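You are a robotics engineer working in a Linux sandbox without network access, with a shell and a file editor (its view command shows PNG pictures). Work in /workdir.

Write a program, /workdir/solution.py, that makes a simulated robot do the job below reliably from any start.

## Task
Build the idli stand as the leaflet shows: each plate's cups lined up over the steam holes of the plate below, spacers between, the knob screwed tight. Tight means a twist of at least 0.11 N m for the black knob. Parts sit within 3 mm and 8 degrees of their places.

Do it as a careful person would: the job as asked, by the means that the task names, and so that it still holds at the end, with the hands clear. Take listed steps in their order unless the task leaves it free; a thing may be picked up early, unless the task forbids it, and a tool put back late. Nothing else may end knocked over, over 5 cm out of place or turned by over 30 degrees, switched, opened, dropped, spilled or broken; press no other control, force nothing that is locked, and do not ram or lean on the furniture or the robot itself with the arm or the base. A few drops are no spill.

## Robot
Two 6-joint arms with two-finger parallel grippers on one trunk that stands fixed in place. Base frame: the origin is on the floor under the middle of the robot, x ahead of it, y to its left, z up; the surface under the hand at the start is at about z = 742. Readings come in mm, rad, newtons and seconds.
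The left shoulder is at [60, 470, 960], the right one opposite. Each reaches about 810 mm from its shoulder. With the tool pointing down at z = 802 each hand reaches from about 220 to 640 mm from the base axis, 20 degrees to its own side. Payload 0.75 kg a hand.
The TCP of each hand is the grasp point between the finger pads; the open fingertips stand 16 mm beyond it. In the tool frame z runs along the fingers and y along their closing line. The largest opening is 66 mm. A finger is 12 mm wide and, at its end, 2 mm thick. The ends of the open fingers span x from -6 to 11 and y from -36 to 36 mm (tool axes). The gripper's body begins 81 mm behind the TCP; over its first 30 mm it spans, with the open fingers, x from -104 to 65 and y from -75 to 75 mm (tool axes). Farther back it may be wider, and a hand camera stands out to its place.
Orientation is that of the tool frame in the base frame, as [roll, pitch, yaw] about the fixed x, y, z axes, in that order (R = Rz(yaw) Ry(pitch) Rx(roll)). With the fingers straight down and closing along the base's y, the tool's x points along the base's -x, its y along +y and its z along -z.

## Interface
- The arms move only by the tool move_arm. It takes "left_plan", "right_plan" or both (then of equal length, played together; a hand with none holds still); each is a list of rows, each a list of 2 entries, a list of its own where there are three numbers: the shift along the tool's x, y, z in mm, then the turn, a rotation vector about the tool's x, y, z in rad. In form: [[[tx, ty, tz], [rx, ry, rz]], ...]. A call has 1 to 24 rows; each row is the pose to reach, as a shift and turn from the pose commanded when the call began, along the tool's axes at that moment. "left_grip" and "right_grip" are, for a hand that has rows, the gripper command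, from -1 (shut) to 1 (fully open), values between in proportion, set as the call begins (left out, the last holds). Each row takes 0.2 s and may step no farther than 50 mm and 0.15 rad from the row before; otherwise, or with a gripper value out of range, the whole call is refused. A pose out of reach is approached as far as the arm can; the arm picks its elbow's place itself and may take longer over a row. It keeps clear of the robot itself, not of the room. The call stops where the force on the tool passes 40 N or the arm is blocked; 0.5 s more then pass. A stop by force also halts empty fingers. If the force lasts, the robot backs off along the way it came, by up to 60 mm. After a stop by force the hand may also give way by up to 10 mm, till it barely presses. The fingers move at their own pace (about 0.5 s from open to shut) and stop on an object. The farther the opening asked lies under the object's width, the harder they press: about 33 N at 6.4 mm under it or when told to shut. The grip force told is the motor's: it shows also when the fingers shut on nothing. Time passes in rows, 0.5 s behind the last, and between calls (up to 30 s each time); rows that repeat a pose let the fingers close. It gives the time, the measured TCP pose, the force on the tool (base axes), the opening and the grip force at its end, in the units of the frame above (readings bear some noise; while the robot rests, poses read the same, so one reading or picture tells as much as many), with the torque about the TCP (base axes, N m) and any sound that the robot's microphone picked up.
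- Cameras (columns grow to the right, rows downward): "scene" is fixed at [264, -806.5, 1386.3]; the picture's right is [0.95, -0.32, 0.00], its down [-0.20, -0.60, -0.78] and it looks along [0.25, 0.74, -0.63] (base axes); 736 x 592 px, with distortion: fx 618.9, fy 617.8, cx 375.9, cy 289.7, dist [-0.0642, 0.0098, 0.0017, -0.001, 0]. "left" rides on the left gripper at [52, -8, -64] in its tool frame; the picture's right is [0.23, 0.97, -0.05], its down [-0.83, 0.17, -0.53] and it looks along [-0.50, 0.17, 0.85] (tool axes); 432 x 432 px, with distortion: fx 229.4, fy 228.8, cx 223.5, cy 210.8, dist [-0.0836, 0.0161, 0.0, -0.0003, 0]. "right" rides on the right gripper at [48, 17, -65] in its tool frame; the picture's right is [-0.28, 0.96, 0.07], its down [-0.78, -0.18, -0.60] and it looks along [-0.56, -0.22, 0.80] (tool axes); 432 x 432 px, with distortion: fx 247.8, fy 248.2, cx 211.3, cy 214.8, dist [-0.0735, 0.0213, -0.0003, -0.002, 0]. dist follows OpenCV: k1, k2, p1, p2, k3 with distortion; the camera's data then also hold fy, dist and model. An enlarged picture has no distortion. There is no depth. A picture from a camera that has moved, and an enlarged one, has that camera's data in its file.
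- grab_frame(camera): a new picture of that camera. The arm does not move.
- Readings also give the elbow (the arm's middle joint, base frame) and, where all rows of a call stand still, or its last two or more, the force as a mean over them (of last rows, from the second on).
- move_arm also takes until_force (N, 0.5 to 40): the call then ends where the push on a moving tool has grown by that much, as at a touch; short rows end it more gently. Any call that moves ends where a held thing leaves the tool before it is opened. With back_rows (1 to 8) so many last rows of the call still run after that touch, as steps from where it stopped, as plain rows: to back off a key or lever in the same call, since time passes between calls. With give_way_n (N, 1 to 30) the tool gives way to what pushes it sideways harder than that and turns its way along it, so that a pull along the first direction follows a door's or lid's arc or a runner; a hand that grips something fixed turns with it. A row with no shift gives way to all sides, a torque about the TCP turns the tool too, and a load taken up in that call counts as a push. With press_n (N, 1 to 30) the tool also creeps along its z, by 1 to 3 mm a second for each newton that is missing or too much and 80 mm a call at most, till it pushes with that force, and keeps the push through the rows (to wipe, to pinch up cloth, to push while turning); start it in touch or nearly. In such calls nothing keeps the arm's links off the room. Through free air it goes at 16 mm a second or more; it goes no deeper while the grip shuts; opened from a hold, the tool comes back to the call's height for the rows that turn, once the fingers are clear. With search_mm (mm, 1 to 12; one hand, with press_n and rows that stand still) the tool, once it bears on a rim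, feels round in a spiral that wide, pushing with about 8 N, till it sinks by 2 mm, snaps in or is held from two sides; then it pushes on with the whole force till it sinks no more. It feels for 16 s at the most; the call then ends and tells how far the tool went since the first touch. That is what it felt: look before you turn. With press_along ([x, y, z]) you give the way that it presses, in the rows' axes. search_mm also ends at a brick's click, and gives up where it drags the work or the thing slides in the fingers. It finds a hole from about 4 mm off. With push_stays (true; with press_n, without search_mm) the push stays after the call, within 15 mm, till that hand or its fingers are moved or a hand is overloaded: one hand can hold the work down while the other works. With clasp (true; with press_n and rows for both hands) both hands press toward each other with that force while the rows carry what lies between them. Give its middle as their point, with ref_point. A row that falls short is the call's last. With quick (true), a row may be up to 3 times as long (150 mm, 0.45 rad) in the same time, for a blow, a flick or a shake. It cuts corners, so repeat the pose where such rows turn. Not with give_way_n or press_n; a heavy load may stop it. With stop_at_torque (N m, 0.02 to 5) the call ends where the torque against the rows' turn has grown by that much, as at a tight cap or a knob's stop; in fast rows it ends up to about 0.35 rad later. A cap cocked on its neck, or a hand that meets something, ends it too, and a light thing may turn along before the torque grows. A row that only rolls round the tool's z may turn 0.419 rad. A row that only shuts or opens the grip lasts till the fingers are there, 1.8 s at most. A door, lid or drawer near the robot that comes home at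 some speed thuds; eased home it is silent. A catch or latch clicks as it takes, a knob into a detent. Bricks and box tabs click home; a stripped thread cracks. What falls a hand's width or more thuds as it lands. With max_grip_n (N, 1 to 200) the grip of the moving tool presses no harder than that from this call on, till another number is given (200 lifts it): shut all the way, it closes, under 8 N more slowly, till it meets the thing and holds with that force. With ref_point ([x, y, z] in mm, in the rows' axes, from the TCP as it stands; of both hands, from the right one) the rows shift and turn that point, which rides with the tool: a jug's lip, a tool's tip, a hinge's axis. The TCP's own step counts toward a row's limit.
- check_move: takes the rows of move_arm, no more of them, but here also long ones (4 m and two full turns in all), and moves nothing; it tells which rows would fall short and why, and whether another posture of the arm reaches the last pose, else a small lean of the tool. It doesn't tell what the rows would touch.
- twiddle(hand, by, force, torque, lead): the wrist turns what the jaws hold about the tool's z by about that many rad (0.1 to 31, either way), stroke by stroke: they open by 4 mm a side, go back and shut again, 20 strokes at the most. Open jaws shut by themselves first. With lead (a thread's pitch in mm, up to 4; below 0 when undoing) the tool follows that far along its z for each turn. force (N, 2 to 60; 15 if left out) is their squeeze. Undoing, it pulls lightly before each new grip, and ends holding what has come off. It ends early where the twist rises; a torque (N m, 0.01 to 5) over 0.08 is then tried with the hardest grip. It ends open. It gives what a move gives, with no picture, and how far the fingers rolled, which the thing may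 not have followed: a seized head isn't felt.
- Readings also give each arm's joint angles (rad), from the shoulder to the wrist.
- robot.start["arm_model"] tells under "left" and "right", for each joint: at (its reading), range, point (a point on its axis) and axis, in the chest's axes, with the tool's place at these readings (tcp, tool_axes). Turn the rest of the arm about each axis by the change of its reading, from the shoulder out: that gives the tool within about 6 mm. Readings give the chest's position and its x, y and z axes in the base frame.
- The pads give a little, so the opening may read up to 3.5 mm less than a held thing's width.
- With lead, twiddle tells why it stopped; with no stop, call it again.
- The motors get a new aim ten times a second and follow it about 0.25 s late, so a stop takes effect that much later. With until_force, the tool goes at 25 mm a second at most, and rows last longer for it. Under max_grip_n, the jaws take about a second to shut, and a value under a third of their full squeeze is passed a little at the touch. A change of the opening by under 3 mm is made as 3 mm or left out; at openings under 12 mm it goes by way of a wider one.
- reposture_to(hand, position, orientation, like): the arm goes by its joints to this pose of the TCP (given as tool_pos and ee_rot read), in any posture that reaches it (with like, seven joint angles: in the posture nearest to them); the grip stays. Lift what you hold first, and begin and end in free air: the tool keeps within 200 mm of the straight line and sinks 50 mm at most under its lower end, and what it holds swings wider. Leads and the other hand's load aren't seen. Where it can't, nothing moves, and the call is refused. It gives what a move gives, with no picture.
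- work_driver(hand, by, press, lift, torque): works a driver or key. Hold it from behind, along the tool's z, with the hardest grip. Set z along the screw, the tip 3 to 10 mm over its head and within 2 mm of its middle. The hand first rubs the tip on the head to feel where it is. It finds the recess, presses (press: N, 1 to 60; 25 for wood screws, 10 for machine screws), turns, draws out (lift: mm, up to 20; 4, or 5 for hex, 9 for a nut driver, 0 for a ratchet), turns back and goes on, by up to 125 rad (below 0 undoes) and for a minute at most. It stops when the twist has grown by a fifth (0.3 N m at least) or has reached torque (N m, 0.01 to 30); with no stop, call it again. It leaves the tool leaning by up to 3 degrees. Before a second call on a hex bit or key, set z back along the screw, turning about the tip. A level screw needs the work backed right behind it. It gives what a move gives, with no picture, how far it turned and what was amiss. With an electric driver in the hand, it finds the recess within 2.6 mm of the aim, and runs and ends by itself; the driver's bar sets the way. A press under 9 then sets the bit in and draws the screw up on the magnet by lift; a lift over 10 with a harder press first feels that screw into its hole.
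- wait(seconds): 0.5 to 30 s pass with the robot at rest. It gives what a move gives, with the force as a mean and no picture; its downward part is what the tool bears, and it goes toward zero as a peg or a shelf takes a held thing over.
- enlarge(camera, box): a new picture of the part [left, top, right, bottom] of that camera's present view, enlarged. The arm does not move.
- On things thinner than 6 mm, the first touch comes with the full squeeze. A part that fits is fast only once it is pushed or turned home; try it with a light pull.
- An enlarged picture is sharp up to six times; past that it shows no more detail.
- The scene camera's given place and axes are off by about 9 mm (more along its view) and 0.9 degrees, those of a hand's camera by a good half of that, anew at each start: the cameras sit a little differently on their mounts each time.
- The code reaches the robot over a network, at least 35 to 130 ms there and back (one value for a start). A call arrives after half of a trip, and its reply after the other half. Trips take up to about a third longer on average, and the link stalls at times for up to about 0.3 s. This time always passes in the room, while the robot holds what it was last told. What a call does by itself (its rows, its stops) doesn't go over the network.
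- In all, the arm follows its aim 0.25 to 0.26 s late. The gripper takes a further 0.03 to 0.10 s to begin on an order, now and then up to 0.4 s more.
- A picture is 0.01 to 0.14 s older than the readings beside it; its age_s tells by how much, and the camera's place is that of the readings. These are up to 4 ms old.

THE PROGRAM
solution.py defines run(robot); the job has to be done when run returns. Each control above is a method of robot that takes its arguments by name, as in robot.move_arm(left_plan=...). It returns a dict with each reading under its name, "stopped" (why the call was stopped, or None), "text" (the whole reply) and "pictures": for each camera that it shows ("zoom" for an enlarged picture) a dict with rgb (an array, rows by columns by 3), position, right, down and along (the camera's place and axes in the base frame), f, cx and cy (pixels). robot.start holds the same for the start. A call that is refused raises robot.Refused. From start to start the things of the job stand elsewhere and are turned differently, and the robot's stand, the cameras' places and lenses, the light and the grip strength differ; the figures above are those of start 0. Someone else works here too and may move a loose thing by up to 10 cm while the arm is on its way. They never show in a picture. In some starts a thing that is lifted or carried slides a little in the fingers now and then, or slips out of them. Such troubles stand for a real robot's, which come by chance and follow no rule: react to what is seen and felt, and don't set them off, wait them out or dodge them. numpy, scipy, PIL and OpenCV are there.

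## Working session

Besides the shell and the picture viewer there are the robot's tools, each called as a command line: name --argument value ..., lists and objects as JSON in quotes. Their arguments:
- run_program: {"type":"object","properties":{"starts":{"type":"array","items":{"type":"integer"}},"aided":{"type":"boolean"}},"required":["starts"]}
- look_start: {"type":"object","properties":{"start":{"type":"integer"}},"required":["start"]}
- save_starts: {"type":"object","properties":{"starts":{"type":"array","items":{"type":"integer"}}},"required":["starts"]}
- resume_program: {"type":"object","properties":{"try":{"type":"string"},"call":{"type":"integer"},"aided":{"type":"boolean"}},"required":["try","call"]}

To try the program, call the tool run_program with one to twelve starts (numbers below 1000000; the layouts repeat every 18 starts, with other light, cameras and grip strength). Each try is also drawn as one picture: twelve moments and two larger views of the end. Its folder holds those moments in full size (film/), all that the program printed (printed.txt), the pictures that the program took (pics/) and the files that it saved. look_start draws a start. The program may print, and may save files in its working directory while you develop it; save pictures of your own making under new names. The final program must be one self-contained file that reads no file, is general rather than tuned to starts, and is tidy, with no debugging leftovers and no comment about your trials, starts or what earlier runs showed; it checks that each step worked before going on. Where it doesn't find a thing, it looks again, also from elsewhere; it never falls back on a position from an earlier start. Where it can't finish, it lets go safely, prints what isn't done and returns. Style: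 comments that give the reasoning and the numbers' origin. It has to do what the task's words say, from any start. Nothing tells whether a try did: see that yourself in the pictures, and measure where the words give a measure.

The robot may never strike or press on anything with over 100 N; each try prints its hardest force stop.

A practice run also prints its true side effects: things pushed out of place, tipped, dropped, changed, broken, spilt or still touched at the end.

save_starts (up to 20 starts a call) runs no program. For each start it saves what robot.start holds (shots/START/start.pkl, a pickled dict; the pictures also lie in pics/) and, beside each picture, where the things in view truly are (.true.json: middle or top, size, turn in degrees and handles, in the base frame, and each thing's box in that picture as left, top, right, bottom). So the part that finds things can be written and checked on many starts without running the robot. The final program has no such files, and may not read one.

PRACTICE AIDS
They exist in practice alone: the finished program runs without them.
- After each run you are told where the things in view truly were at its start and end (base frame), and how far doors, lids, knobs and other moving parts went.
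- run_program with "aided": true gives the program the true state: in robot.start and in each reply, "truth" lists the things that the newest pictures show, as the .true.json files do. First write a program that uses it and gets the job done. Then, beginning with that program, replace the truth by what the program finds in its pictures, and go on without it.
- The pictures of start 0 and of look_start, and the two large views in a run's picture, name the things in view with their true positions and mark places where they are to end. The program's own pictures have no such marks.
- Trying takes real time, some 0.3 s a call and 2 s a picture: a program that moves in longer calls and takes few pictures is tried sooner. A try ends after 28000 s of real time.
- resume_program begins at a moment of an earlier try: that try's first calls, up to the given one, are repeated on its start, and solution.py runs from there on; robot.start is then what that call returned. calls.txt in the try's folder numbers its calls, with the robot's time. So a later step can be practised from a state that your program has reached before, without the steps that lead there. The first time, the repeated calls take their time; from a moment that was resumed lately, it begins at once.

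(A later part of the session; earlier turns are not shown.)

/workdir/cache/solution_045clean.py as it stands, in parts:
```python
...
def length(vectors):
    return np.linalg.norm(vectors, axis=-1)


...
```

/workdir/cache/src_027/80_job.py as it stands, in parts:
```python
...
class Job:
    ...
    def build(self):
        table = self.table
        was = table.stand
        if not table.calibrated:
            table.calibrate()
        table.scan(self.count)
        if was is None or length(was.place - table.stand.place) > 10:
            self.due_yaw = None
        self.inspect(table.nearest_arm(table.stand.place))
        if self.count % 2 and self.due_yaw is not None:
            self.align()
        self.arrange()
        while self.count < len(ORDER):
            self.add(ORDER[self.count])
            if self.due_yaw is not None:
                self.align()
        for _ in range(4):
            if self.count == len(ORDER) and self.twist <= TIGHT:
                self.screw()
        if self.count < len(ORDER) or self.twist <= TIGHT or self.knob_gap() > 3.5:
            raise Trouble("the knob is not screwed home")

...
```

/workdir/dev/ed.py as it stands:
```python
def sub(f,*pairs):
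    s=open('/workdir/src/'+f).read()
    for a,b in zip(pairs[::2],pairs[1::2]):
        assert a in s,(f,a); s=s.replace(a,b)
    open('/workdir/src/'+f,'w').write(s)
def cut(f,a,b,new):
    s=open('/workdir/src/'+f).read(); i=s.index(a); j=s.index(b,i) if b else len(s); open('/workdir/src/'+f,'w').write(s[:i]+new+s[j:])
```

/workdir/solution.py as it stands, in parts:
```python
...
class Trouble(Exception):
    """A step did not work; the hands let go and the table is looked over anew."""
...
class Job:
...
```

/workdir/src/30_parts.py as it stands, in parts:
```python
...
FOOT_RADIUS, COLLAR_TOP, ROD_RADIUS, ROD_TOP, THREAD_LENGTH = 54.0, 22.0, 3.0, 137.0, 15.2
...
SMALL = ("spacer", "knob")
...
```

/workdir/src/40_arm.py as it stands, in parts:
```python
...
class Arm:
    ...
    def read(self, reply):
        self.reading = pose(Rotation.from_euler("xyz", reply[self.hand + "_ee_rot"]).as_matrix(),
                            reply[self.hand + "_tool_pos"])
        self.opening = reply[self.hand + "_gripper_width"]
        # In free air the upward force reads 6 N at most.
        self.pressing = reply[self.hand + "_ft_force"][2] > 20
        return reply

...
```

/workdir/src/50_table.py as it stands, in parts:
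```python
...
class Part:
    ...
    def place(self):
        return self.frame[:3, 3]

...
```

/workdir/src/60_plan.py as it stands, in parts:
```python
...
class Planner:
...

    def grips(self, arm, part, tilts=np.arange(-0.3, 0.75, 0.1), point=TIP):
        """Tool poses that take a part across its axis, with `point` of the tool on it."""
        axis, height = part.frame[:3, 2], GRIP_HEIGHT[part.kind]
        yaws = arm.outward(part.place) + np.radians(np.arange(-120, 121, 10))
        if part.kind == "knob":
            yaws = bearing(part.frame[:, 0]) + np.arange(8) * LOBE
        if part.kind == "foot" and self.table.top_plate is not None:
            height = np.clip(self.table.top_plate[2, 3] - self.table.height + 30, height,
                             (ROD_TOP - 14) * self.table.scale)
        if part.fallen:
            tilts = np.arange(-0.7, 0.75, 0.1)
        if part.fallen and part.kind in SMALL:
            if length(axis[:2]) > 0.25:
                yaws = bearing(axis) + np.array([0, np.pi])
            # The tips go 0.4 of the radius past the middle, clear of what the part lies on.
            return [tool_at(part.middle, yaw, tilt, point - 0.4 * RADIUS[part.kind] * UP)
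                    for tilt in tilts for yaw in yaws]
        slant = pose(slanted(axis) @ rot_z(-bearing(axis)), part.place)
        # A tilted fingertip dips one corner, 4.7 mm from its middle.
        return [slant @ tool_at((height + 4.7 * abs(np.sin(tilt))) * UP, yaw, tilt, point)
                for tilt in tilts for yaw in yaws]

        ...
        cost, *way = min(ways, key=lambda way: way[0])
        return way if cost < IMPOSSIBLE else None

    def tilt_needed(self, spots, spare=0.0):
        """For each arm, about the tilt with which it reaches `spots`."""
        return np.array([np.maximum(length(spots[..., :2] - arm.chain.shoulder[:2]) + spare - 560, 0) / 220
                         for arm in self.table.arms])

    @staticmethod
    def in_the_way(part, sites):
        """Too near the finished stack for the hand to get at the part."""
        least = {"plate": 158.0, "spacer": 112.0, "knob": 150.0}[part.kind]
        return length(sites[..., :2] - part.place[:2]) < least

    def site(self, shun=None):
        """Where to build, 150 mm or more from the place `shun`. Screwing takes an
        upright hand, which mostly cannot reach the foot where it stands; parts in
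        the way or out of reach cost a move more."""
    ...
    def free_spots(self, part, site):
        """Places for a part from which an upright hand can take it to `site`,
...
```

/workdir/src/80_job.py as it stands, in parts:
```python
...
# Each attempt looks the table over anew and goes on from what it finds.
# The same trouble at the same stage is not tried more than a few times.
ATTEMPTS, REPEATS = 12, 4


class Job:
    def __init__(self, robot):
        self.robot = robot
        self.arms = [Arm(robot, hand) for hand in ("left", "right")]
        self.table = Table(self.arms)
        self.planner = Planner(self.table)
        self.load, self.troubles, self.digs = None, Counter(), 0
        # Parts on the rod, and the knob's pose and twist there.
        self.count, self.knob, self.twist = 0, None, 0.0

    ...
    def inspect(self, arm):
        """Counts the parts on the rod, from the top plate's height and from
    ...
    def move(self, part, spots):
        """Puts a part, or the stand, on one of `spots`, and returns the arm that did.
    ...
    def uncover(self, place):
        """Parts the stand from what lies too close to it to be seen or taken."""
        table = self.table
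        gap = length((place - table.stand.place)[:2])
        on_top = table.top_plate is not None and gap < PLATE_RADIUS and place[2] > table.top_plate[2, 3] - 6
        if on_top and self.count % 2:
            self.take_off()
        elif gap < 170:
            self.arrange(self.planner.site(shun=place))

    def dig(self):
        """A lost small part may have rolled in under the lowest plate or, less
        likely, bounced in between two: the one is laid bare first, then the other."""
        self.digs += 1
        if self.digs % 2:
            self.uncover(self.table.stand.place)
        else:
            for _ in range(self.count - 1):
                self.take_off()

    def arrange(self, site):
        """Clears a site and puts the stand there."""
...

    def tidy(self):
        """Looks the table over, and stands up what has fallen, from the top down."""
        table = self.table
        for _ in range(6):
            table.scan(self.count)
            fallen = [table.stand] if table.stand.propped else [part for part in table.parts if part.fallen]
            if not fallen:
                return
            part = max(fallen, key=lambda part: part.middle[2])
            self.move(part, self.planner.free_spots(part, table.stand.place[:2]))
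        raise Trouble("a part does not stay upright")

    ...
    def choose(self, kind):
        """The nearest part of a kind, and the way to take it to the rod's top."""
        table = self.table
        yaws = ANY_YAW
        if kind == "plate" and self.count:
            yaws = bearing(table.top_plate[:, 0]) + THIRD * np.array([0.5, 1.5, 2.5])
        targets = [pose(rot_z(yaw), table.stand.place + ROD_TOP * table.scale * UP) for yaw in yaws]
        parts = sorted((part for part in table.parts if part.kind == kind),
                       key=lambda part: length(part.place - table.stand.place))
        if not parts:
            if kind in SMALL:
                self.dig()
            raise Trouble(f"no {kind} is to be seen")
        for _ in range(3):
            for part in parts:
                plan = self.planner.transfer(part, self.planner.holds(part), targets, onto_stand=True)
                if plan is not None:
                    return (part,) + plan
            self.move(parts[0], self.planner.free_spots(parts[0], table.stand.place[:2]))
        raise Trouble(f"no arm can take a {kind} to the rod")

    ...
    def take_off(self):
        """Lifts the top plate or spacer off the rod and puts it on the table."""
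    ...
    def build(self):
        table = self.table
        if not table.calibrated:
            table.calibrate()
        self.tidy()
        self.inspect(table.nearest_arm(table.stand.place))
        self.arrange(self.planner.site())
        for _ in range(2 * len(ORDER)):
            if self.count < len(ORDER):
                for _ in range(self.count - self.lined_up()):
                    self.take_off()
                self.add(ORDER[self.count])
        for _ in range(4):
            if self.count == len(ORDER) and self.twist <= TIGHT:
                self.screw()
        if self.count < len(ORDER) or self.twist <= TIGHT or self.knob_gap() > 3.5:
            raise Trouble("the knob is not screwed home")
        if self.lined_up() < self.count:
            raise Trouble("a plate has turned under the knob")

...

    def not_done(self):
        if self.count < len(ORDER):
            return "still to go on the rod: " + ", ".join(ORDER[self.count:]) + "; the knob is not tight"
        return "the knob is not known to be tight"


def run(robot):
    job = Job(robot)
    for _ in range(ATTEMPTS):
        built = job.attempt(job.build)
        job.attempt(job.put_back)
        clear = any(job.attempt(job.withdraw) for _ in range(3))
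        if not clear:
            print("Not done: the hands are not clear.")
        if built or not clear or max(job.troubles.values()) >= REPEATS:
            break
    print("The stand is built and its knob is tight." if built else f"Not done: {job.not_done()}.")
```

```bash
cd /workdir/dev && cat > e_.py <<'EOF'
from ed import *
sub('40_arm.py',
'''        self.opening = reply[self.hand + "_gripper_width"]
''','''        self.opening, self.time = reply[self.hand + "_gripper_width"], reply["time"]
''')
sub('60_plan.py',
'''        if part.kind == "foot" and self.table.top_plate is not None:
            height = np.clip(self.table.top_plate[2, 3] - self.table.height + 30, height,
                             (ROD_TOP - 14) * self.table.scale)
''','')
cut('80_job.py','    def dig(self):','    def tidy(self):','''    def arrange(self, shun=None):
        """Clears a site and puts the stand there. With more than one plate the
        stand would drag, and too little of its rod be free, so those come off first."""
        table, site = self.table, self.planner.site(shun)
        while self.count > 2 and length(site - table.stand.place[:2]) > 0:
            self.take_off()
            site = self.planner.site(shun)
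        for part in table.parts:
            if self.planner.in_the_way(part, site) and not part.fallen:
                self.move(part, self.planner.free_spots(part, site))
        if length(site - table.stand.place[:2]) > 0:
            self.inspect(self.move(table.stand, [site]))

''')
sub('80_job.py',
'self.arrange(self.planner.site(shun=place))','self.arrange(shun=place)',
'self.arrange(self.planner.site())','self.arrange()',
'self.load, self.troubles, self.digs = None, Counter(), 0','self.load, self.troubles, self.looked_under = None, Counter(), False',
'''            if kind in SMALL:
                self.dig()
''','''            if kind in SMALL and not self.looked_under:
                # It may have rolled in under the lowest plate, or bounced in between two.
                self.looked_under = True
                self.uncover(table.stand.place)
''',
'''# The same trouble at the same stage is not tried more than a few times.
ATTEMPTS, REPEATS = 12, 4
''','''# The same trouble at the same stage is not tried more than a few times, and
# no attempt begins after five times the seconds that the plain job takes.
ATTEMPTS, REPEATS, PATIENCE = 12, 4, 5000.0
''',
'''    def not_done(self):''','''    def hopeless(self):
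        return max(self.troubles.values()) >= REPEATS or max(arm.time for arm in self.arms) > PATIENCE

    def not_done(self):''',
'if built or not clear or max(job.troubles.values()) >= REPEATS:','if built or not clear or job.hopeless():')
EOF
python e_.py && cd .. && ./mk.sh && python dev/lint.py | grep -v shadows; cat dev/dbg2.py; cat dev/dbg.py; cat dev/tr.sh dev/ev.sh
```

```text
2126 solution.py
unused global run
unused def run
unused local grips {'self'}
undefined attempt {'trouble'}

def fmt(x):
    if isinstance(x,np.ndarray): return P(x) if x.shape==(4,4) else str(x)
    if isinstance(x,Arm): return x.hand
    if isinstance(x,Part): return f'{x.kind}{x.place.round()}'+'!'*int(x.fallen)
    if isinstance(x,(list,tuple)): return '('+', '.join(map(fmt,x[:4]))+')'
    if isinstance(x,float): return '%.2f'%x
    return str(x)
def say(*a): print(f"{LAST[0]['time']:.0f}s v{len(VIEWS)-1}",*a)
def spy(owner,name,pre=None,post=None):
    f=owner[name] if isinstance(owner,dict) else getattr(owner,name)
    def g(*a,**k):
        if pre: say(name,pre(*a))
        r=f(*a,**k)
        if post: say(' ',name,'->',post(r,*a))
        return r
    if isinstance(owner,dict): owner[name]=g
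    else: setattr(owner,name,staticmethod(g) if isinstance(owner.__dict__[name],staticmethod) else g)
def ag(): return ' '.join('%.2f'%n[1] for n in VIEWS[-1]['notes'])
def tl(a,t): return f"tilt {np.pi-lean(t):.2f} turn {wrap(bearing(t[:,1])-np.pi/2-a.outward(t[:3,3])):.2f} slack {a.slack(t):.2f}"
spy(Job,'add',lambda s,k:'=========== '+k)
spy(Job,'move',lambda s,p,*a:'======= '+fmt(p)+fmt(a))
spy(Job,'pick',lambda s,a,p,t:f"{a.hand} {fmt(p)} {tl(a,t)}")
spy(Job,'inspect',None,lambda r,s,a:f"{a.hand} count {s.count} {fmt(s.table.top_plate) if s.count else s.table.stand.place} z/s {s.count and (s.table.top_plate[2,3]-s.table.height)/s.table.scale:.1f} [{ag()}]")
spy(Job,'find_tip',None,lambda r,s,a:f"{r} rel {r-s.table.stand.place-ROD_TOP*s.table.scale*UP} "+' '.join('%.2f'%v['notes'][0][1] for v in VIEWS[-5:] if v['tag']=='find_tip'))
spy(Table,'calibrate',None,lambda r,s:f"n {len(s.survey.sightings)} good {list(s.survey.good_sightings.values())} misfit {np.percentile(length(s.survey._misfits())[:2*len(s.survey.sightings):2],[50,90,100])} tips {len(s.survey.tips)} scale {s.scale:.3f} z {s.height:.1f}")
spy(Table,'scan',None,lambda r,s,*a:' '.join(map(fmt,[s.stand]+[p for p in s.parts if p.fallen]))+' '+''.join(sorted(p.kind[0] for p in s.parts if not p.fallen)))
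spy(globals(),'track',None,lambda r,a,k,f,*x:f"{k} w {a.opening} [{ag()}] "+('None' if r is None else f"{(inverse(f)@r)[:3,3]} {np.degrees(rotvec(inverse(f)@r))}"))
spy(Arm,'lower',None,lambda r,a,g,p=TIP,*x:f"{r} gap {apply(a.tool,p)-apply(g,p)} lag {a.reading[2,3]-a.command[2,3]:.1f} {tl(a,g)} w {a.opening}")
_cal=Table.calibrate
def _ccal(T):
    import glob
    st=T.arms[0].robot.start
    key='cal3_%.1f_%.1f.pkl'%(st['left_tool_pos'][0],st['pictures']['left']['f'])
    fs=glob.glob('/workdir/runs/*/'+key) if USE_CACHE else []
    if fs:
        A,T.survey.scale,T.survey.table=pickle.load(open(sorted(fs)[-1],'rb'))
        for a,x in zip(T.arms,A):
            T.calibrated=True; a.zero_errors,a.base,a.mount=x; a.reposture(pose(pointing_down(0), [340, 440 * a.side, T.height + SCAN_HEIGHT]))
    else:
        _cal(T)
        pickle.dump(([(a.zero_errors,a.base,a.mount) for a in T.arms],T.scale,T.height),open(key,'wb'))
Table.calibrate=_ccal
USE_CACHE=True
_run=run; JOB=[]
_init=Job.__init__
def _dinit(s,r): JOB.append(s); _init(s,r)
Job.__init__=_dinit
_att=Job.attempt
def _datt(s,step):
    def f():
        try: step()
        except ValueError: traceback.print_exc(file=__import__('sys').stdout); raise
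        except Exception: say('-----'); raise
    return _att(s,f)
Job.attempt=_datt
def run(robot):
    try: _run(robot)
    except BaseException: traceback.print_exc(file=__import__('sys').stdout)
    J=JOB[0]
    T=J.table
    dump(**EXTRA,scale=T.scale,table=T.height,start=robot.start,arms=[(a.zero_errors,a.base,a.mount,a.command) for a in T.arms],stand=T.stand and T.stand.frame,top_plate=T.top_plate,room=T.room,load=J.load and (J.load.arm.hand,J.load.held))
    print('\n'*30+' '*2500)
STEPS=open('steps.txt','w')
_send=Arm.send
def _dsend(s,c,*a,**k):
    import sys
    f=sys._getframe(1); names=f.f_code.co_name+'<'+f.f_back.f_code.co_name
    try: return _send(s,c,*a,**k)
    finally:
        r=LAST[0]; t=s.tool
        print(r['time'],s.hand[0],names,len(c),'tip',apply(t,TIP).round(1),'ax',np.degrees(t[:2,2]).round(1),'yaw %.1f'%np.degrees(bearing(t[:,1])),'lead',(1000*(s.chain.joints(s.command)-s.chain.joints(s.reading))).round().astype(int),'F',r[s.hand+'_ft_force'],'w',s.opening,r['stopped'] or '',r.get('sound') or '',file=STEPS,flush=True)
Arm.send=_dsend
EXTRA={}
spy(Job,'screw',lambda s:'=========== ',lambda r,s:f"twist {s.twist:.3f} gap {s.knob[2,3]-s.table.top_plate[2,3]-10*s.table.scale:.1f}")
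spy(Job,'tighten',None,lambda r,*a:'%.3f'%r)
spy(Arm,'twist',None,lambda r,*a:'%.3f'%r)
spy(globals(),'knob_on_hub',None,lambda r,v,h,s:f"{r[0][:3,3]-h} {r[1]:.2f}")
spy(Table,'unexplained',None,lambda r,*a:str(r))
spy(Job,'take_off',lambda s:'=========== ')
spy(Job,'uncover',lambda s,p:str(p))
spy(Job,'turn_errors',None,lambda r,s,a:a.hand+' '+' '.join('%.2f/%.1f'%(x,np.degrees(y)) for x,y in r))
spy(globals(),'find_fallen',None,lambda r,v,k,*a:f"{k} {r[1]:.2f} {r[0][:3,3].round()} lean {lean(r[0]):.2f}")
spy(Table,'note',lambda s,k,f:f"{k} {f[:3,3].round(1)} lean {lean(f):.2f}")
spy(Planner,'to_table',None,lambda r,s,p,h,sp:f"holds {len(h)} best {h[0][0] if h else 0:.2f} spots {len(sp)} "+('None' if r is None else f"{r[0].hand} {tl(r[0],r[1])} -> {r[2][:3,3].round()} lean {lean(r[2]):.2f} {tl(r[0],r[2]@inverse(p.frame)@r[1])}"))
spy(Planner,'grip_on_rim',None,lambda r,*a:'to_table '+('None' if r is None else f"{r[0].hand} {r[1][:3,3].round()} {tl(r[0],r[1])}"))

# ---- dev only
import pickle, time as _time, traceback
np.set_printoptions(precision=2, suppress=True, linewidth=200)
VIEWS=[]; TRUTH=[None]; LAST=[None]
_look=Arm.look
def _dlook(self,point=None,radius=0.0,tag=None):
    import sys
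    e=self.robot.enlarge; box={}
    class R:
        def enlarge(s,**k):
            r=e(**k); box['p']=r['pictures']['zoom']; TRUTH[0]=r.get('truth'); return r
    rb=self.robot; self.robot=R()
    try: v=_look(self,point,radius)
    finally: self.robot=rb
    p=box['p']; v.n=len(VIEWS)
    VIEWS.append(dict(tag=tag or sys._getframe(1).f_code.co_name,h=self.hand,pic=dict(jpg=cv2.imencode('.png',p['rgb'])[1],f=p['f'],cx=p['cx'],cy=p['cy']),cam=v.camera,tool=self.tool,reading=self.reading,command=self.command,w=self.opening,point=point,radius=radius,truth=TRUTH[0],notes=[]))
    v.notes=VIEWS[-1]['notes']
    return v
Arm.look=_dlook
_fit=View.fit
def _dfit(self,outline,frame,*a,**k):
    r=_fit(self,outline,frame,*a,**k)
    if hasattr(self,'notes'): self.notes.append((apply(r[0],outline),r[1],r[0],frame))
    return r
View.fit=_dfit
_read=Arm.read
def _dread(self,reply):
    LAST[0]=reply; return _read(self,reply)
Arm.read=_dread
def dump(**k):
    pickle.dump(dict(views=VIEWS,**k),open('log.pkl','wb'))
def P(T): return f"{T[:3,3]} lean {np.degrees(T[:2,2])} yaw {np.degrees(bearing(T[:,0])):.1f}"
def cached(T,robot):
    import os,glob
    key='cal_%.1f_%.1f.pkl'%(robot.start['left_tool_pos'][0],robot.start['pictures']['left']['f'])
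    fs=glob.glob('/workdir/runs/*/'+key)
    if fs:
        A,T.survey.scale,T.survey.table,parts,T.top=pickle.load(open(sorted(fs)[-1],'rb')); T.parts=[Part(*p) for p in parts]
        for a,x in zip(T.arms,A):
            a.zero_errors,a.base_error,a.mount=x; a.reposture(pose(pointing_down(0), [340, 440 * a.side, T.height + SCAN_HEIGHT]))
    else:
        T.calibrate(); T.scan()
        pickle.dump(([(a.zero_errors,a.base_error,a.mount) for a in T.arms],T.scale,T.height,[(p.kind,p.frame) for p in T.parts],T.top),open(key,'wb'))
#!/bin/bash
# tr.sh RUN : troubles of each start
for d in $(ls -dv /workdir/runs/$1_*); do echo "== $(basename $d) $(grep -o 'screw -> .*' $d/printed.txt | tr '\n' ' ')"; grep -E -A1 -- '-----|Traceback' $d/printed.txt | grep -v '^--$' | sed 's/-----//; s/Trouble: //' | paste - - | awk '{t=$1" "$2; $1="";$2=""; if($0==p){n++}else{if(n)print "     x"n" more"; n=0; print "  ",t,$0}; p=$0} END{if(n)print "     x"n" more"}' | cut -c1-150 | head -${2:-8}; grep -E 'Not done|Error' $d/printed.txt|head -3; done
#!/bin/bash
# ev.sh RUN from to [lines] [extra regex]
awk -v a=$2 -v b=$3 '$1+0>=a && $1+0<=b' /workdir/runs/$1/printed.txt | grep -E "scan ->|to_table|track|pick|lower -> False|uncover|---|===${5:+|$5}" | sed -E 's/ +/ /g; s/ slack [-0-9.]+//g; s/\[ /[/g; s/\. / /g; s/\.\]/]/g; s/=+/=/; s/\(\(.*//; s/(track[^]]*\]) \[.*/\1/' | cut -c1-150 | head -${4:-14}; echo
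```

```bash
cd /workdir/dev && cat > e_.py <<'EOF'
from ed import *
sub('60_plan.py','''    def grips(self, arm, part, tilts''','''    @staticmethod
    def grips(arm, part, tilts''')
EOF
python e_.py && cat > under.py <<'EOF'

_add=Job.add
def _uadd(J,kind):
    if J.count==7 and not J.looked_under:
        J.looked_under=True
        J.uncover(J.table.stand.place)
        raise Trouble('looked under')
    return _add(J,kind)
Job.add=_uadd
PATIENCE=2500
EOF
cd .. && ./mk.sh && python dev/lint.py | grep -v shadows; cp solution.py cache/solution_046clean.py; ./mk.sh dev/dbg.py dev/dbg2.py dev/under.py
```

```text
2127 solution.py
unused global run
unused def run
undefined attempt {'trouble'}
2267 solution.py
```

run_program --starts '[23,25,27,29]' --aided true

```text
start 23: the program ran to its end; ended at 2362 s after 1890 calls; force stops 1, the hardest at 40 N; side effects: none; picture: runs/046_start23/film.png
truly, at the start (base frame, mm): idli stand foot middle [474.0, 27.0, 802.0], turned -94.0 degrees; idli plate middle [548.0, 200.0, 747.0], turned -74.0 degrees; steel spacer middle [259.0, 151.0, 744.0], turned -46.0 degrees; idli plate middle [539.0, -175.0, 747.0], turned -33.0 degrees; steel spacer middle [392.0, 84.0, 744.0], turned -50.0 degrees; idli plate middle [363.0, 382.0, 747.0], turned -5.0 degrees; steel spacer middle [310.0, -133.0, 744.0], turned -50.0 degrees; idli plate middle [330.0, -271.0, 747.0], turned -83.0 degrees; black knob middle [331.0, 60.0, 750.0], turned 127.0 degrees
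truly, at the end (base frame, mm): idli stand foot middle [332.0, 8.0, 802.0], turned -101.0 degrees; idli plate middle [331.0, 8.0, 815.0], turned -132.0 degrees; idli plate middle [332.0, 8.0, 760.0], turned -11.0 degrees; steel spacer middle [332.0, 8.0, 833.0], turned -56.0 degrees; idli plate middle [332.0, 9.0, 788.0], turned 49.0 degrees; idli plate middle [331.0, 8.0, 843.0], turned -69.0 degrees; black knob middle [332.0, 8.0, 866.0], turned -55.0 degrees

start 25: the program ran to its end; ended at 1490 s after 1406 calls; force stops 0; side effects: none; picture: runs/046_start25/film.png
truly, at the start (base frame, mm): idli stand foot middle [519.0, -69.0, 805.0], turned -81.0 degrees; idli plate middle [548.0, 111.0, 749.0], turned -120.0 degrees; steel spacer middle [335.0, -5.0, 747.0], turned -98.0 degrees; idli plate middle [517.0, -274.0, 749.0], turned -41.0 degrees; steel spacer middle [398.0, -66.0, 747.0], turned -51.0 degrees; idli plate middle [389.0, 193.0, 749.0], turned -9.0 degrees; steel spacer middle [331.0, -126.0, 747.0], turned -139.0 degrees; idli plate middle [414.0, -442.0, 749.0], turned -95.0 degrees; black knob middle [362.0, -206.0, 752.0], turned -132.0 degrees
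truly, at the end (base frame, mm): idli stand foot middle [311.0, -113.0, 805.0], turned -61.0 degrees; idli plate middle [311.0, -113.0, 846.0], turned -93.0 degrees; steel spacer middle [311.0, -113.0, 808.0], turned 19.0 degrees; idli plate middle [311.0, -113.0, 790.0], turned -94.0 degrees; steel spacer middle [310.0, -113.0, 780.0], turned -51.0 degrees; idli plate middle [311.0, -113.0, 762.0], turned -34.0 degrees; steel spacer middle [311.0, -112.0, 836.0], turned 136.0 degrees; idli plate middle [311.0, -112.0, 818.0], turned -33.0 degrees; black knob middle [311.0, -113.0, 869.0], turned 75.0 degrees

start 27: the program ran to its end; ended at 1585 s after 1465 calls; force stops 0; side effects: none; picture: runs/046_start27/film.png
truly, at the start (base frame, mm): idli stand foot middle [481.0, -43.0, 803.0], turned -109.0 degrees; idli plate middle [548.0, 136.0, 745.0], turned -69.0 degrees; steel spacer middle [315.0, 46.0, 743.0], turned -135.0 degrees; idli plate middle [542.0, -238.0, 745.0], turned -54.0 degrees; steel spacer middle [337.0, -93.0, 743.0], turned -156.0 degrees; idli plate middle [379.0, 219.0, 745.0], turned 6.0 degrees; steel spacer middle [320.0, -175.0, 743.0], turned -70.0 degrees; idli plate middle [399.0, -334.0, 745.0], turned -79.0 degrees; black knob middle [394.0, -127.0, 748.0], turned 140.0 degrees
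truly, at the end (base frame, mm): idli stand foot middle [338.0, 172.0, 803.0], turned -79.0 degrees; idli plate middle [338.0, 172.0, 788.0], turned -62.0 degrees; steel spacer middle [338.0, 172.0, 806.0], turned -69.0 degrees; idli plate middle [339.0, 172.0, 816.0], turned -2.0 degrees; steel spacer middle [339.0, 172.0, 777.0], turned -125.0 degrees; idli plate middle [338.0, 172.0, 759.0], turned -1.0 degrees; steel spacer middle [339.0, 173.0, 835.0], turned -101.0 degrees; idli plate middle [339.0, 173.0, 845.0], turned -63.0 degrees; black knob middle [338.0, 172.0, 869.0], turned -20.0 degrees

start 29: the program ran to its end; ended at 1569 s after 1559 calls; force stops 0; side effects: none; picture: runs/046_start29/film.png
truly, at the start (base frame, mm): idli stand foot middle [425.0, -16.0, 796.0], turned -101.0 degrees; idli plate middle [465.0, 159.0, 740.0], turned -90.0 degrees; steel spacer middle [339.0, 145.0, 738.0], turned -43.0 degrees; idli plate middle [544.0, -228.0, 740.0], turned -27.0 degrees; steel spacer middle [227.0, -69.0, 738.0], turned -94.0 degrees; idli plate middle [307.0, 257.0, 740.0], turned 28.0 degrees; steel spacer middle [374.0, -178.0, 738.0], turned -68.0 degrees; idli plate middle [378.0, -345.0, 740.0], turned -50.0 degrees; black knob middle [318.0, -79.0, 743.0], turned 58.0 degrees; leaflet middle [767.0, -55.0, 857.0], turned -95.0 degrees
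truly, at the end (base frame, mm): idli stand foot middle [290.0, 143.0, 796.0], turned -103.0 degrees; idli plate middle [290.0, 143.0, 754.0], turned -131.0 degrees; steel spacer middle [290.0, 144.0, 799.0], turned -95.0 degrees; idli plate middle [290.0, 144.0, 782.0], turned 48.0 degrees; idli plate middle [289.0, 143.0, 837.0], turned 165.0 degrees; steel spacer middle [290.0, 144.0, 827.0], turned 35.0 degrees; idli plate middle [290.0, 144.0, 809.0], turned -12.0 degrees; black knob middle [290.0, 143.0, 860.0], turned 35.0 degrees
```

```bash
cd /workdir; dev/tr.sh 046; grep -n "force" runs/046_start23/steps.txt | head; tail -c 600 runs/046_start23/calls.txt
```

```text
== 046_start23 screw -> twist 0.196 gap 0.6 
   304s v83   a spacer is not seen where it was.
   923s v196   looked under.
   1293s v302   the hand does not get to a knob.
   1409s v351   the stand has moved.
     x1 more
   1561s v390   the right arm did not finish a move (stopped in row 10 (right hand): the force on the tool passed its limit at 40 N (the readings are 
   2062s v539   the hand does not get down the rod.
== 046_start25 screw -> twist 0.253 gap 0.6 
   901s v186   looked under.
== 046_start27 screw -> twist 0.213 gap 1.0 
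   469s v132   a spacer is not seen where it was.
   985s v225   looked under.
== 046_start29 screw -> twist 0.248 gap 0.1 
   906s v159   looked under.
1083:1560.7 r go<carry 35 tip [331.8  14.8 845.1] ax [5.9 7.4] yaw 147.0 lead [0 0 0 0 0 0] F [8.7, 14.4, 1.3] w 20.8 stopped in row 10 (right hand): the force on the tool passed its limit at 40 N (the readings are from after the stop); the commanded pose is now the measured one 
64 2326.3 s move_arm
1865 2327.5 s move_arm
1866 2329.1 s wait
1867 2330.2 s move_arm
1868 2331.8 s wait
1869 2333.0 s move_arm
1870 2334.5 s wait
1871 2335.7 s move_arm
1872 2337.3 s wait
1873 2338.4 s move_arm
1874 2340.0 s wait
1875 2341.2 s move_arm
1876 2342.8 s wait
1877 2343.9 s move_arm
1878 2345.5 s wait
1879 2346.3 s move_arm
1880 2347.8 s move_arm
1881 2349.6 s move_arm
1882 2355.0 s move_arm
1883 2356.0 s move_arm
1884 2356.1 s enlarge
1885 2356.2 s enlarge
1886 2357.1 s reposture_to
1887 2357.2 s enlarge
1888 2358.5 s reposture_to
1889 2361.6 s move_arm
1890 2362.4 s reposture_to
```

```bash
cd /workdir && dev/ev.sh 046_start23 780 2100 90 "inspect ->|find_tip"
```

```text
786s v185 inspect -> right count 3 [407.71 -60.72 789.83] lean [0.09 -0.02] yaw -45.4 z/s 54.8 [-0.09 0.53]
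786s v185 take_off = 
786s v185 to_table -> holds 299 best 0.04 spots 5 right tilt 0.00 turn 0.00 -> [550 -410 748] lean 0.00 tilt 0.00 turn -0.12
823s v186 track -> plate w 14.4 [0.65 0.65 0.65 0.61 0.65]
833s v187 track -> plate w 14.4 [0.65 0.65 0.63 0.64 0.64]
852s v189 inspect -> right count 2 [407.91 -61.25 761.87] lean [-0.16 0.34] yaw 14.3 z/s 25.6 [0.52 -0.00]
852s v189 move = plate[521 -219 748]
852s v189 to_table -> holds 252 best 0.00 spots 5 right tilt 0.60 turn -0.88 -> [590 -70 748] lean 0.00 tilt 0.60 turn -0.12
852s v189 pick right plate[521 -219 748] tilt 0.60 turn -0.88
858s v190 track -> plate w 33.9 [0.75]
869s v191 track -> plate w 14.6 [0.75]
873s v192 track -> plate w 14.6 [0.63 0.63 0.64 0.48 0.58]
883s v192 move = foot[408 -61 737]
883s v192 to_table -> holds 280 best 0.00 spots 1 right tilt 0.00 turn 0.00 -> [470 -200 737] lean 0.00 tilt 0.00 turn -0.06
883s v192 pick right foot[408 -61 737] tilt 0.00 turn 0.00
886s v194 inspect -> right count 2 [407.63 -61.54 761.79] lean [0.01 0.07] yaw 14.4 z/s 25.5 [0.56 0.01]
923s v196 inspect -> right count 2 [471.8 -199.06 761.44] lean [-0.02 0.25] yaw -4.9 z/s 25.1 [0.64 0.07]
923s v196 -----
976s v225 scan -> foot[471 -199 737] kpppss
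980s v227 inspect -> right count 2 [472.25 -199.27 761.61] lean [-0.03 0.24] yaw -4.9 z/s 25.3 [0.62 0.08]
980s v227 add = plate
982s v229 inspect -> right count 2 [471.95 -199.32 761.44] lean [-0 0.12] yaw -4.9 z/s 25.1 [0.64 0.06]
991s v232 find_tip -> [471.72 -198.78 867.06] rel [-0.23 0.53 -1.5 ] 0.48 0.38 0.55
991s v233 pick right plate[591 -74 748] tilt 0.60 turn 0.00
996s v234 track -> plate w 33.9 [0.70]
1013s v234 lower -> False gap [0.06 1.1 1.14] lag -5.9 tilt 0.60 turn -0.00 w 33.9
1016s v235 track -> plate w 14.6 [0.49 0.62 0.64 0.58 0.55]
1022s v236 track -> plate w 14.6 [0.66 0.66 0.53 0.66 0.59]
1042s v238 track -> plate w 14.6 [0.45 0.45 0.45 0.46 0.45]
1054s v240 inspect -> right count 3 [471.82 -198.25 789.75] lean [-0.1 0.1] yaw 54.9 z/s 54.7 [-0.04 0.49]
1054s v241 add = spacer
1056s v243 inspect -> right count 3 [471.77 -198.3 789.9 ] lean [-0.05 0.06] yaw 54.9 z/s 54.8 [-0.05 0.49]
1065s v246 find_tip -> [472.02 -198.73 866.98] rel [0.25 -0.43 -1.59] 0.45 0.41 0.51
1065s v247 pick right spacer[331 -217 737] tilt 0.00 turn 0.00
1069s v248 track -> spacer w 28.0 [0.69]
1078s v249 track -> spacer w 15.7 [0.63 0.64 0.62 0.63 0.63]
1084s v250 track -> spacer w 15.7 [0.60 0.60 0.60 0.61 0.60]
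1111s v253 inspect -> right count 4 [471.95 -198.3 789.25] lean [-0.09 0.11] yaw -65.2 z/s 54.2 [0.43 0.02]
1111s v254 add = plate
1113s v256 inspect -> right count 4 [471.97 -198.24 789.23] lean [-0.05 0.07] yaw -65.2 z/s 54.1 [0.49 0.01]
1122s v259 find_tip -> [472.18 -198.67 866.85] rel [0.22 -0.43 -1.72] 0.44 0.44 0.52
1122s v260 pick right plate[369 -341 748] tilt 0.00 turn 0.00
1125s v261 track -> plate w 33.9 [0.83]
1135s v262 track -> plate w 14.6 [0.79]
1141s v263 track -> plate w 14.6 [0.52 0.52 0.52 0.48 0.46]
1158s v265 track -> plate w 14.6 [0.43 0.44 0.39 0.44 0.43] None
1167s v267 inspect -> right count 5 [471.41 -199.37 816.42] lean [0.14 -0.75] yaw -124.9 z/s 82.5 [-0.08 0.54]
1167s v268 add = spacer
1169s v270 inspect -> right count 5 [471.24 -199.4 817.06] lean [0.14 -0.14] yaw -125.2 z/s 83.2 [-0.11 0.57]
1178s v273 find_tip -> [472.25 -198.73 867.5 ] rel [1 0.67 -1.07] 0.44 0.40 0.56
1178s v274 pick right spacer[281 -189 737] tilt 0.00 turn 0.00
1182s v275 track -> spacer w 27.5 [0.71]
1192s v276 track -> spacer w 15.2 [0.58 0.57 0.59 0.60 0.62]
1198s v277 track -> spacer w 15.2 [0.58 0.58 0.57 0.58 0.58]
1218s v280 inspect -> right count 6 [471.03 -199.57 817.22] lean [0.02 0.05] yaw 114.8 z/s 83.4 [0.63 0.06]
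1218s v281 add = plate
1220s v283 inspect -> right count 6 [471.16 -199.5 816.41] lean [0.48 -0.32] yaw -125.0 z/s 82.5 [0.62 0.07]
1229s v286 find_tip -> [472.16 -198.67 867.44] rel [1.01 0.83 -1.12] 0.47 0.36 0.49
1229s v287 pick right plate[552 -409 748] tilt 0.00 turn 0.00
1232s v288 track -> plate w 33.9 [0.81]
1243s v289 track -> plate w 14.6 [0.70 0.74 0.74 0.69 0.69]
1250s v290 track -> plate w 14.6 [0.53 0.53 0.53 0.54 0.52]
1265s v292 track -> plate w 14.6 [0.59 0.58 0.58 0.59 0.45]
1273s v294 inspect -> right count 7 [470.79 -199.52 845.01] lean [-0.15 -0.03] yaw 174.5 z/s 112.4 [0.06 0.07 0.09 0.09]
1273s v295 add = knob
1275s v297 inspect -> right count 7 [470.71 -199.59 844.93] lean [-0.2 -0.14] yaw 174.5 z/s 112.3 [0.07 0.05 0.08 0.06]
1284s v300 find_tip -> [471.1 -199.17 866.96] rel [0.39 0.43 -1.6 ] 0.50 0.56 0.64
1284s v301 pick right knob[327 64 737] tilt 0.30 turn -0.05
1289s v302 track -> knob w 43.5 [0.64]
1293s v302 -----
1349s v336 scan -> foot[471 -199 737] k
1353s v338 inspect -> right count 7 [470.84 -199.47 845.05] lean [-0.13 -0.06] yaw 174.7 z/s 112.4 [0.04 0.05 0.09 0.08]
1353s v339 add = knob
1355s v341 inspect -> right count 7 [470.81 -199.45 845.12] lean [-0.1 -0.04] yaw 174.6 z/s 112.5 [0.03 0.05 0.10 0.09]
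1364s v344 find_tip -> [471.48 -199.32 866.59] rel [0.67 0.13 -1.97] 0.59 0.50 0.63
1364s v345 pick right knob[327 64 737] tilt 0.40 turn 0.74
1372s v346 track -> knob w 43.5 [0.64]
1382s v347 track -> knob w 25.9 [0.49 0.50 0.47 0.36 0.35]
1390s v348 track -> knob w 25.9 [0.50 0.50 0.37 0.51 0.50]
1407s v349 lower -> False gap [1.97 0.12 1.28] lag -5.9 tilt 0.41 turn -0.06 w 25.9
1408s v350 track -> knob w 25.9 [0.46 0.46 0.46 0.27 0.33]
1409s v351 -----
1411s v351 to_table -> holds 1 best 0.00 spots 6 right tilt 0.40 turn -0.06 -> [300 20 737] lean 0.00 tilt 0.38 turn -0.07
1432s v351 lower -> False gap [0.08 1.68 1.32] lag -6.1 tilt 0.38 turn -0.07 w 25.9
1490s v375 scan -> foot[466 -204 737] k
1494s v377 inspect -> right count 7 [466.06 -204.51 845.14] lean [-0.06 -0.06] yaw 175.3 z/s 112.5 [0.04 0.06 0.10 0.06]
1494s v378 add = knob
1496s v380 inspect -> right count 7 [466.16 -204.54 845.1 ] lean [-0.03 -0.11] yaw 175.3 z/s 112.5 [0.09 0.06 0.10 0.09]
1505s v383 find_tip -> [467.01 -204.04 867.23] rel [0.86 0.5 -1.34] 0.53 0.55 0.64
1505s v384 pick right knob[300 22 737] tilt 0.10 turn -0.07
```

```bash
cd /workdir && dev/ev.sh 046_start23 1505 1720 40 "inspect ->|find_tip"; dev/ev.sh 046_start23 1990 2200 30 "inspect ->|find_tip|knob_on"; awk '($1>1286 && $1<1294)||($1>1383 && $1<1410)' runs/046_start23/steps.txt | sed -E 's/ +/ /g' | cut -c1-170
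```

```text
1505s v383 find_tip -> [467.01 -204.04 867.23] rel [0.86 0.5 -1.34] 0.53 0.55 0.64
1505s v384 pick right knob[300 22 737] tilt 0.10 turn -0.07
1510s v385 track -> knob w 43.8 [0.63]
1519s v386 track -> knob w 25.9 [0.59 0.59 0.58 0.57 0.30]
1527s v387 track -> knob w 25.9 [0.52 0.52 0.52 0.32 0.34]
1547s v388 lower -> False gap [0.86 -0.5 1.08] lag -5.9 tilt 0.10 turn -0.05 w 25.9
1549s v389 track -> knob w 25.9 [0.49 0.49 0.48 0.48 0.36]
1551s v390 -----
1553s v390 to_table -> holds 1 best 0.00 spots 6 right tilt 0.11 turn -0.06 -> [300 20 737] lean 0.00 tilt 0.09 turn -0.07
1561s v390 -----

2016s v537 scan -> foot[328 14 737] 
2049s v539 knob_on_hub -> [0.6 0.08 7.19] 0.74
2049s v539 inspect -> left count 8 [327.91 14.23 844.71] lean [0.4 -0.59] yaw 85.3 z/s 112.1 [0.38 0.74 0.74 0.27]
2049s v539 screw = 
2062s v539 -----
2112s v565 scan -> foot[328 14 737] 
2115s v567 knob_on_hub -> [0.57 0.01 7.33] 0.76
2115s v567 inspect -> left count 8 [327.93 14.09 844.63] lean [0.37 -0.62] yaw -154.7 z/s 112.0 [0.33 0.76 0.75 0.27]
2115s v567 screw = 

1288.7 r go<travel 22 tip [326.9 64. 786.2] ax [ 8.2 13.9] yaw 150.3 lead [ -3 -22 20 8 -14 -12] F [1.6, 1.4, 3.6] w 43.5 
1289.8 r trim<settle 2 tip [326. 61.8 768.8] ax [ 8. 14.] yaw 150.3 lead [ -3 -17 19 6 -17 -13] F [1.8, 2.2, 3.1] w 43.5 
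1290.6 r trim<settle 1 tip [326.5 61.7 765.5] ax [ 8.1 14.1] yaw 150.4 lead [ -4 -21 18 8 -17 -15] F [-0.8, -3.2, 2.5] w 43.5 
1291.4 r trim<lower 1 tip [326.1 60.8 757. ] ax [ 8.2 14.2] yaw 150.5 lead [ -4 -11 5 9 -2 -14] F [1.1, 1.8, 2.4] w 43.5 
1292.1 r trim<lower 1 tip [325.3 58.8 749.4] ax [ 8. 13.7] yaw 150.5 lead [ -4 -16 6 10 -14 -15] F [-2.3, -5.2, 3.2] w 43.5 
1292.9 r trim<lower 1 tip [325.2 57.9 742.7] ax [ 7.8 13.4] yaw 150.5 lead [ -4 -20 9 9 -19 -15] F [-3.3, -7.1, 2.7] w 43.5 
1390.1 r go<carry 34 tip [ 470.2 -199.1 903.9] ax [18.1 10.2] yaw 120.0 lead [ 0 -31 -4 -7 2 2] F [9.8, 6.1, -1.5] w 25.9 
1391.3 r trim<settle 2 tip [ 472.9 -199.1 896.9] ax [19.4 10.6] yaw 120.2 lead [ 0 -7 2 -1 -7 1] F [1.1, 0.4, 3.7] w 25.9 
1392.1 r trim<settle 1 tip [ 472.8 -199.4 892.7] ax [19.3 10.5] yaw 120.0 lead [ 1 -5 2 -1 -9 0] F [1.3, 1.2, 3.1] w 25.9 
1392.9 r trim<lower 1 tip [ 473.3 -199.1 890.2] ax [19.3 10.5] yaw 120.0 lead [ 2 -6 3 -1 -8 1] F [2.1, 0.2, 3.1] w 25.9 
1393.7 r trim<lower 1 tip [ 473.2 -199.1 889.4] ax [19.5 10.5] yaw 119.9 lead [ 3 -3 2 0 -9 -1] F [1.2, 0.4, 3.6] w 25.9 
1394.5 r trim<lower 1 tip [ 473.2 -198.1 887. ] ax [19.5 10.5] yaw 119.9 lead [ 2 -5 3 0 -8 -2] F [0.6, 1.2, 3.8] w 25.9 
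1395.3 r trim<lower 1 tip [ 472.9 -198.1 885.3] ax [19.5 10.5] yaw 119.9 lead [ 1 -5 4 1 -9 -3] F [2.3, 0.8, 4.3] w 25.9 
1396.0 r trim<lower 1 tip [ 472.6 -198.4 882.6] ax [19.3 10.5] yaw 120.0 lead [ 2 -6 3 -1 -10 1] F [0.1, -0.1, 3.6] w 25.9 
1396.8 r trim<lower 1 tip [ 473.1 -198.2 880.6] ax [19.3 10.5] yaw 120.0 lead [ 2 -7 5 -1 -10 1] F [2.0, 0.3, 2.8] w 25.9 
1397.6 r trim<lower 1 tip [ 472.5 -198.2 878.5] ax [19.4 10.5] yaw 120.0 lead [ 1 -5 2 0 -6 -1] F [2.0, 0.7, 3.1] w 25.9 
1398.3 r trim<lower 1 tip [ 472.4 -198.3 876.7] ax [19.4 10.5] yaw 120.0 lead [ 0 -4 1 0 -7 -2] F [1.2, 0.6, 3.2] w 25.9 
1399.1 r trim<lower 1 tip [ 472.5 -198.5 875. ] ax [19.4 10.4] yaw 119.9 lead [ 0 -4 2 1 -10 -4] F [1.1, 0.2, 3.7] w 25.9 
1399.9 r trim<lower 1 tip [ 472.4 -198.5 873.1] ax [19.3 10.4] yaw 119.9 lead [ 0 -4 2 1 -12 -4] F [1.7, 0.1, 3.1] w 25.9 
1400.8 r trim<lower 1 tip [ 472.5 -198.4 870.8] ax [19.3 10.4] yaw 119.8 lead [ 0 -4 2 1 -11 -6] F [-0.2, 0.2, 2.8] w 25.9 
1401.6 r trim<lower 1 tip [ 473.6 -199. 870.5] ax [19.4 10.5] yaw 119.7 lead [ 3 -1 2 -2 -10 -5] F [-0.7, -0.7, 5.8] w 25.9 
1402.4 r trim<lower 1 tip [ 473.7 -199. 870.5] ax [19.6 10.5] yaw 119.5 lead [ 2 1 3 3 -12 -10] F [-0.4, -1.1, 8.7] w 25.9 
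1403.2 r trim<lower 1 tip [ 474.4 -198.6 870.5] ax [19.7 10.6] yaw 119.6 lead [ 4 2 6 1 -13 -6] F [-1.2, -2.4, 10.3] w 25.9 
1404.0 r trim<lower 1 tip [ 474.7 -198.5 870.4] ax [19.9 10.7] yaw 119.6 lead [ 5 3 8 2 -13 -5] F [-1.1, -1.7, 12.5] w 25.9 
1404.7 r trim<lower 1 tip [ 475. -198.3 870.3] ax [20.1 10.8] yaw 119.6 lead [ 6 4 10 2 -10 -4] F [-1.7, -0.8, 15.9] w 25.9 
1405.5 r trim<lower 1 tip [ 475. -198.3 870.3] ax [20.3 10.8] yaw 119.6 lead [ 7 5 11 2 -9 -3] F [-1.0, -1.3, 16.3] w 25.9 
1406.3 r trim<lower 1 tip [ 475.1 -198.3 870.3] ax [20.5 10.9] yaw 119.5 lead [ 8 7 12 5 -6 -6] F [1.4, -0.8, 15.8] w 25.9 
1407.0 r lower<g 1 tip [ 474.7 -198.4 870.4] ax [20.4 10.8] yaw 119.3 lead [ -1 -10 -7 5 14 -9] F [3.4, 2.9, 1.3] w 25.9 
1408.4 r rise<thread 4 tip [ 470.8 -200.4 889.5] ax [19.5 10.4] yaw 119.5 lead [ -1 -33 -15 -2 5 -1] F [0.4, 0.6, -6.2] w 25.9 
1409.4 r trim<settle 1 tip [ 471.9 -199.2 891.7] ax [19.5 10.4] yaw 119.9 lead [ -1 -7 -11 -2 -3 -2] F [-7.9, -5.5, -0.8] w 25.9 
```

```bash
cd /workdir && grep -n "KNOB_LEAD_IN" src/*; for d in $(ls -dv runs/03[0-9]_* runs/04[1-6]_*); do [ -f $d/printed.txt ] && awk -v d=$(basename $d) '/add =+ /{k=$NF; s=0} /pick /{s=1} /track ->/{if(s)s++} /lower ->/{ if(k=="knob" && s>=4){ l=$0; sub(/.*lower -> /,"",l); sub(/ lag.*tilt/," t",l); sub(/ turn.*/,"",l); gsub(/ +/," ",l); o=o" | "l} } /inspect ->/{ if(o!=""){print d o; o=""; s=0} } /-----/{ if(o!=""){print d o " TROUBLE"; o=""}; k=""}' $d/printed.txt; done | cut -c1-220 | tail -70
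```

```text
src/30_parts.py:24:KNOB_LEAD_IN = 10.5
src/80_job.py:34:            return table.height + (ROD_TOP - KNOB_LEAD_IN) * table.scale
039_start18 | True gap [-0.13 -0.31 -1.06] t 0.00 | True gap [ -0.13 -0.31 -10.44] t 0.00 | True gap [-0.13 -0.31 -0.44] t 0.00
039_start19 | True gap [-0.21 0.03 0.35] t 0.01 | True gap [-0.21 0.03 -7.78] t 0.01 | True gap [ 0.05 -0.32 -0.38] t 0.01
039_start20 | True gap [-0.76 -0.41 -0.2 ] t 0.40 | True gap [-0.76 -0.41 -8.65] t 0.40 | True gap [-0.67 -0.31 0.55] t 0.40
039_start21 | True gap [-0.13 -0.51 -1.56] t 0.00 | True gap [-0.13 -0.51 -9.76] t 0.00 | True gap [-0.13 -0.51 0.24] t 0.00
039_start22 | True gap [-0.8 -0.8 -0.28] t 0.01 | True gap [-0.8 -0.8 -9.94] t 0.01 | True gap [-0.8 -0.8 0.06] t 0.01
039_start23 | True gap [-0.33 -0.07 0.66] t 0.40 | True gap [-0.33 -0.07 -9.1 ] t 0.40 | True gap [0.05 0.41 0.72] t 0.40
039_start24 | True gap [-0.29 -0.46 0.7 ] t 0.01 | True gap [-0.29 -0.46 -9.01] t 0.01 | True gap [-0.28 -0.27 -0.41] t 0.01
039_start25 | True gap [-0.5 -0.61 -1.34] t 0.01 | True gap [ -0.5 -0.61 -10.65] t 0.01 | True gap [-0.5 -0.61 -0.65] t 0.01
039_start26 | True gap [-0.15 -0.1 0.22] t 0.30 | True gap [-0.15 -0.1 -8.33] t 0.30 | True gap [-0.17 -0.14 -0.02] t 0.30
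039_start27 | True gap [ 0.11 0.26 -1.13] t 0.12 | True gap [ 0.11 0.26 -9.79] t 0.12 | True gap [0.11 0.26 0.21] t 0.12
039_start28 | True gap [-0.13 0.14 0.58] t 0.01 | True gap [-0.13 0.14 -7.68] t 0.01 | True gap [-0.14 0.31 -0.69] t 0.01
039_start29 | True gap [-0.24 0.06 0.35] t 0.13 | True gap [-0.24 0.06 -9.53] t 0.13 | True gap [-0.24 0.06 0.47] t 0.13
041_start18 | True gap [ 0.1 -0.1 -1.55] t 0.01 | True gap [ 0.1 -0.1 -10.64] t 0.01 | True gap [ 0.1 -0.1 -0.64] t 0.01
041_start19 | True gap [-0.28 -0.57 0.67] t 0.01 | True gap [-0.28 -0.57 -7.62] t 0.01 | True gap [-0.16 -1.03 -0.51] t 0.01
041_start22 | True gap [-0.83 -1.02 -0.39] t 0.01 | True gap [ -0.83 -1.02 -10.04] t 0.01 | True gap [-0.83 -1.02 -0.04] t 0.01
042_start25 | True gap [0.25 0.43 0.5 ] t 0.11 | True gap [ 0.25 0.43 -9.36] t 0.11 | True gap [0.25 0.43 0.64] t 0.11
042_start29 | True gap [-0.32 -0.23 -0.36] t 0.02 | True gap [-0.32 -0.23 -9.73] t 0.02 | True gap [-0.32 -0.23 0.27] t 0.02
043_start19 | True gap [ 0.29 -0.72 -0.39] t 0.10 | True gap [ 0.29 -0.72 -8.45] t 0.10 | True gap [ 0.06 -0.33 -0.46] t 0.10
043_start20 | True gap [ 0.02 0.16 -0.43] t 0.10 | True gap [ 0.02 0.16 -8.93] t 0.10 | True gap [-0.17 0.07 -0.43] t 0.10
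043_start21 | True gap [-0.06 -0.08 -0.66] t 0.01 | True gap [-0.06 -0.08 -8.91] t 0.01 | True gap [ 0.09 -0.21 0.32] t 0.01
043_start22 | True gap [-0.52 -0.68 -0.28] t 0.10 | True gap [ -0.52 -0.68 -10.07] t 0.10 | True gap [-0.52 -0.68 -0.07] t 0.10
043_start25 | True gap [-0.45 -0.27 -0.46] t 0.10 | True gap [-0.45 -0.27 -9.46] t 0.10 | True gap [-0.45 -0.27 0.54] t 0.10
044_start18 | True gap [-0.42 -0.16 -0.02] t 0.01 | True gap [-0.42 -0.16 -9.49] t 0.01 | True gap [-0.42 -0.16 0.51] t 0.01
044_start26 | True gap [-0.08 -0.32 0.11] t 0.36 | True gap [-0.08 -0.32 -8.21] t 0.36 | False gap [-0.14 -0.06 1.57] t 0.36
044_start27 | True gap [-0.49 -1.46 -2.13] t 0.00 | True gap [ -0.49 -1.46 -10.82] t 0.00 | True gap [-0.49 -1.46 -0.82] t 0.00
044_start28 | True gap [-0.38 0.24 0.2 ] t 0.20 | True gap [-0.38 0.24 -9.58] t 0.20 | True gap [-0.38 0.24 0.42] t 0.20
045_start19 | True gap [0.47 0.22 0.58] t 0.10 | True gap [ 0.47 0.22 -7.68] t 0.10 | True gap [0.55 0.34 0.12] t 0.10
045_start21 | True gap [ 0.09 0.59 -0.43] t 0.01 | True gap [ 0.09 0.59 -9.09] t 0.01 | True gap [ 0.44 0.21 -0.09] t 0.01
045_start27 | True gap [ 0.02 -0.41 0.61] t 0.11 | True gap [ 0.02 -0.41 -9.02] t 0.11 | True gap [-0.1 -0.56 -0.52] t 0.11
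046_start23 | False gap [1.97 0.12 1.28] t 0.41 TROUBLE
046_start23 | False gap [ 0.86 -0.5 1.08] t 0.10 TROUBLE
046_start25 | True gap [0.18 0.16 0.17] t 0.01 | True gap [ 0.18 0.16 -8.85] t 0.01 | True gap [ 0.16 -0.15 0.36] t 0.01
046_start27 | True gap [ 0.42 -0.55 0.62] t 0.70 | True gap [ 0.42 -0.55 -8. ] t 0.70 | True gap [ 0.27 -0.01 -0.61] t 0.70
046_start29 | True gap [-0.16 0.41 -0.55] t 0.50 | True gap [-0.16 0.41 -9.77] t 0.50 | True gap [-0.16 0.41 0.23] t 0.50
```

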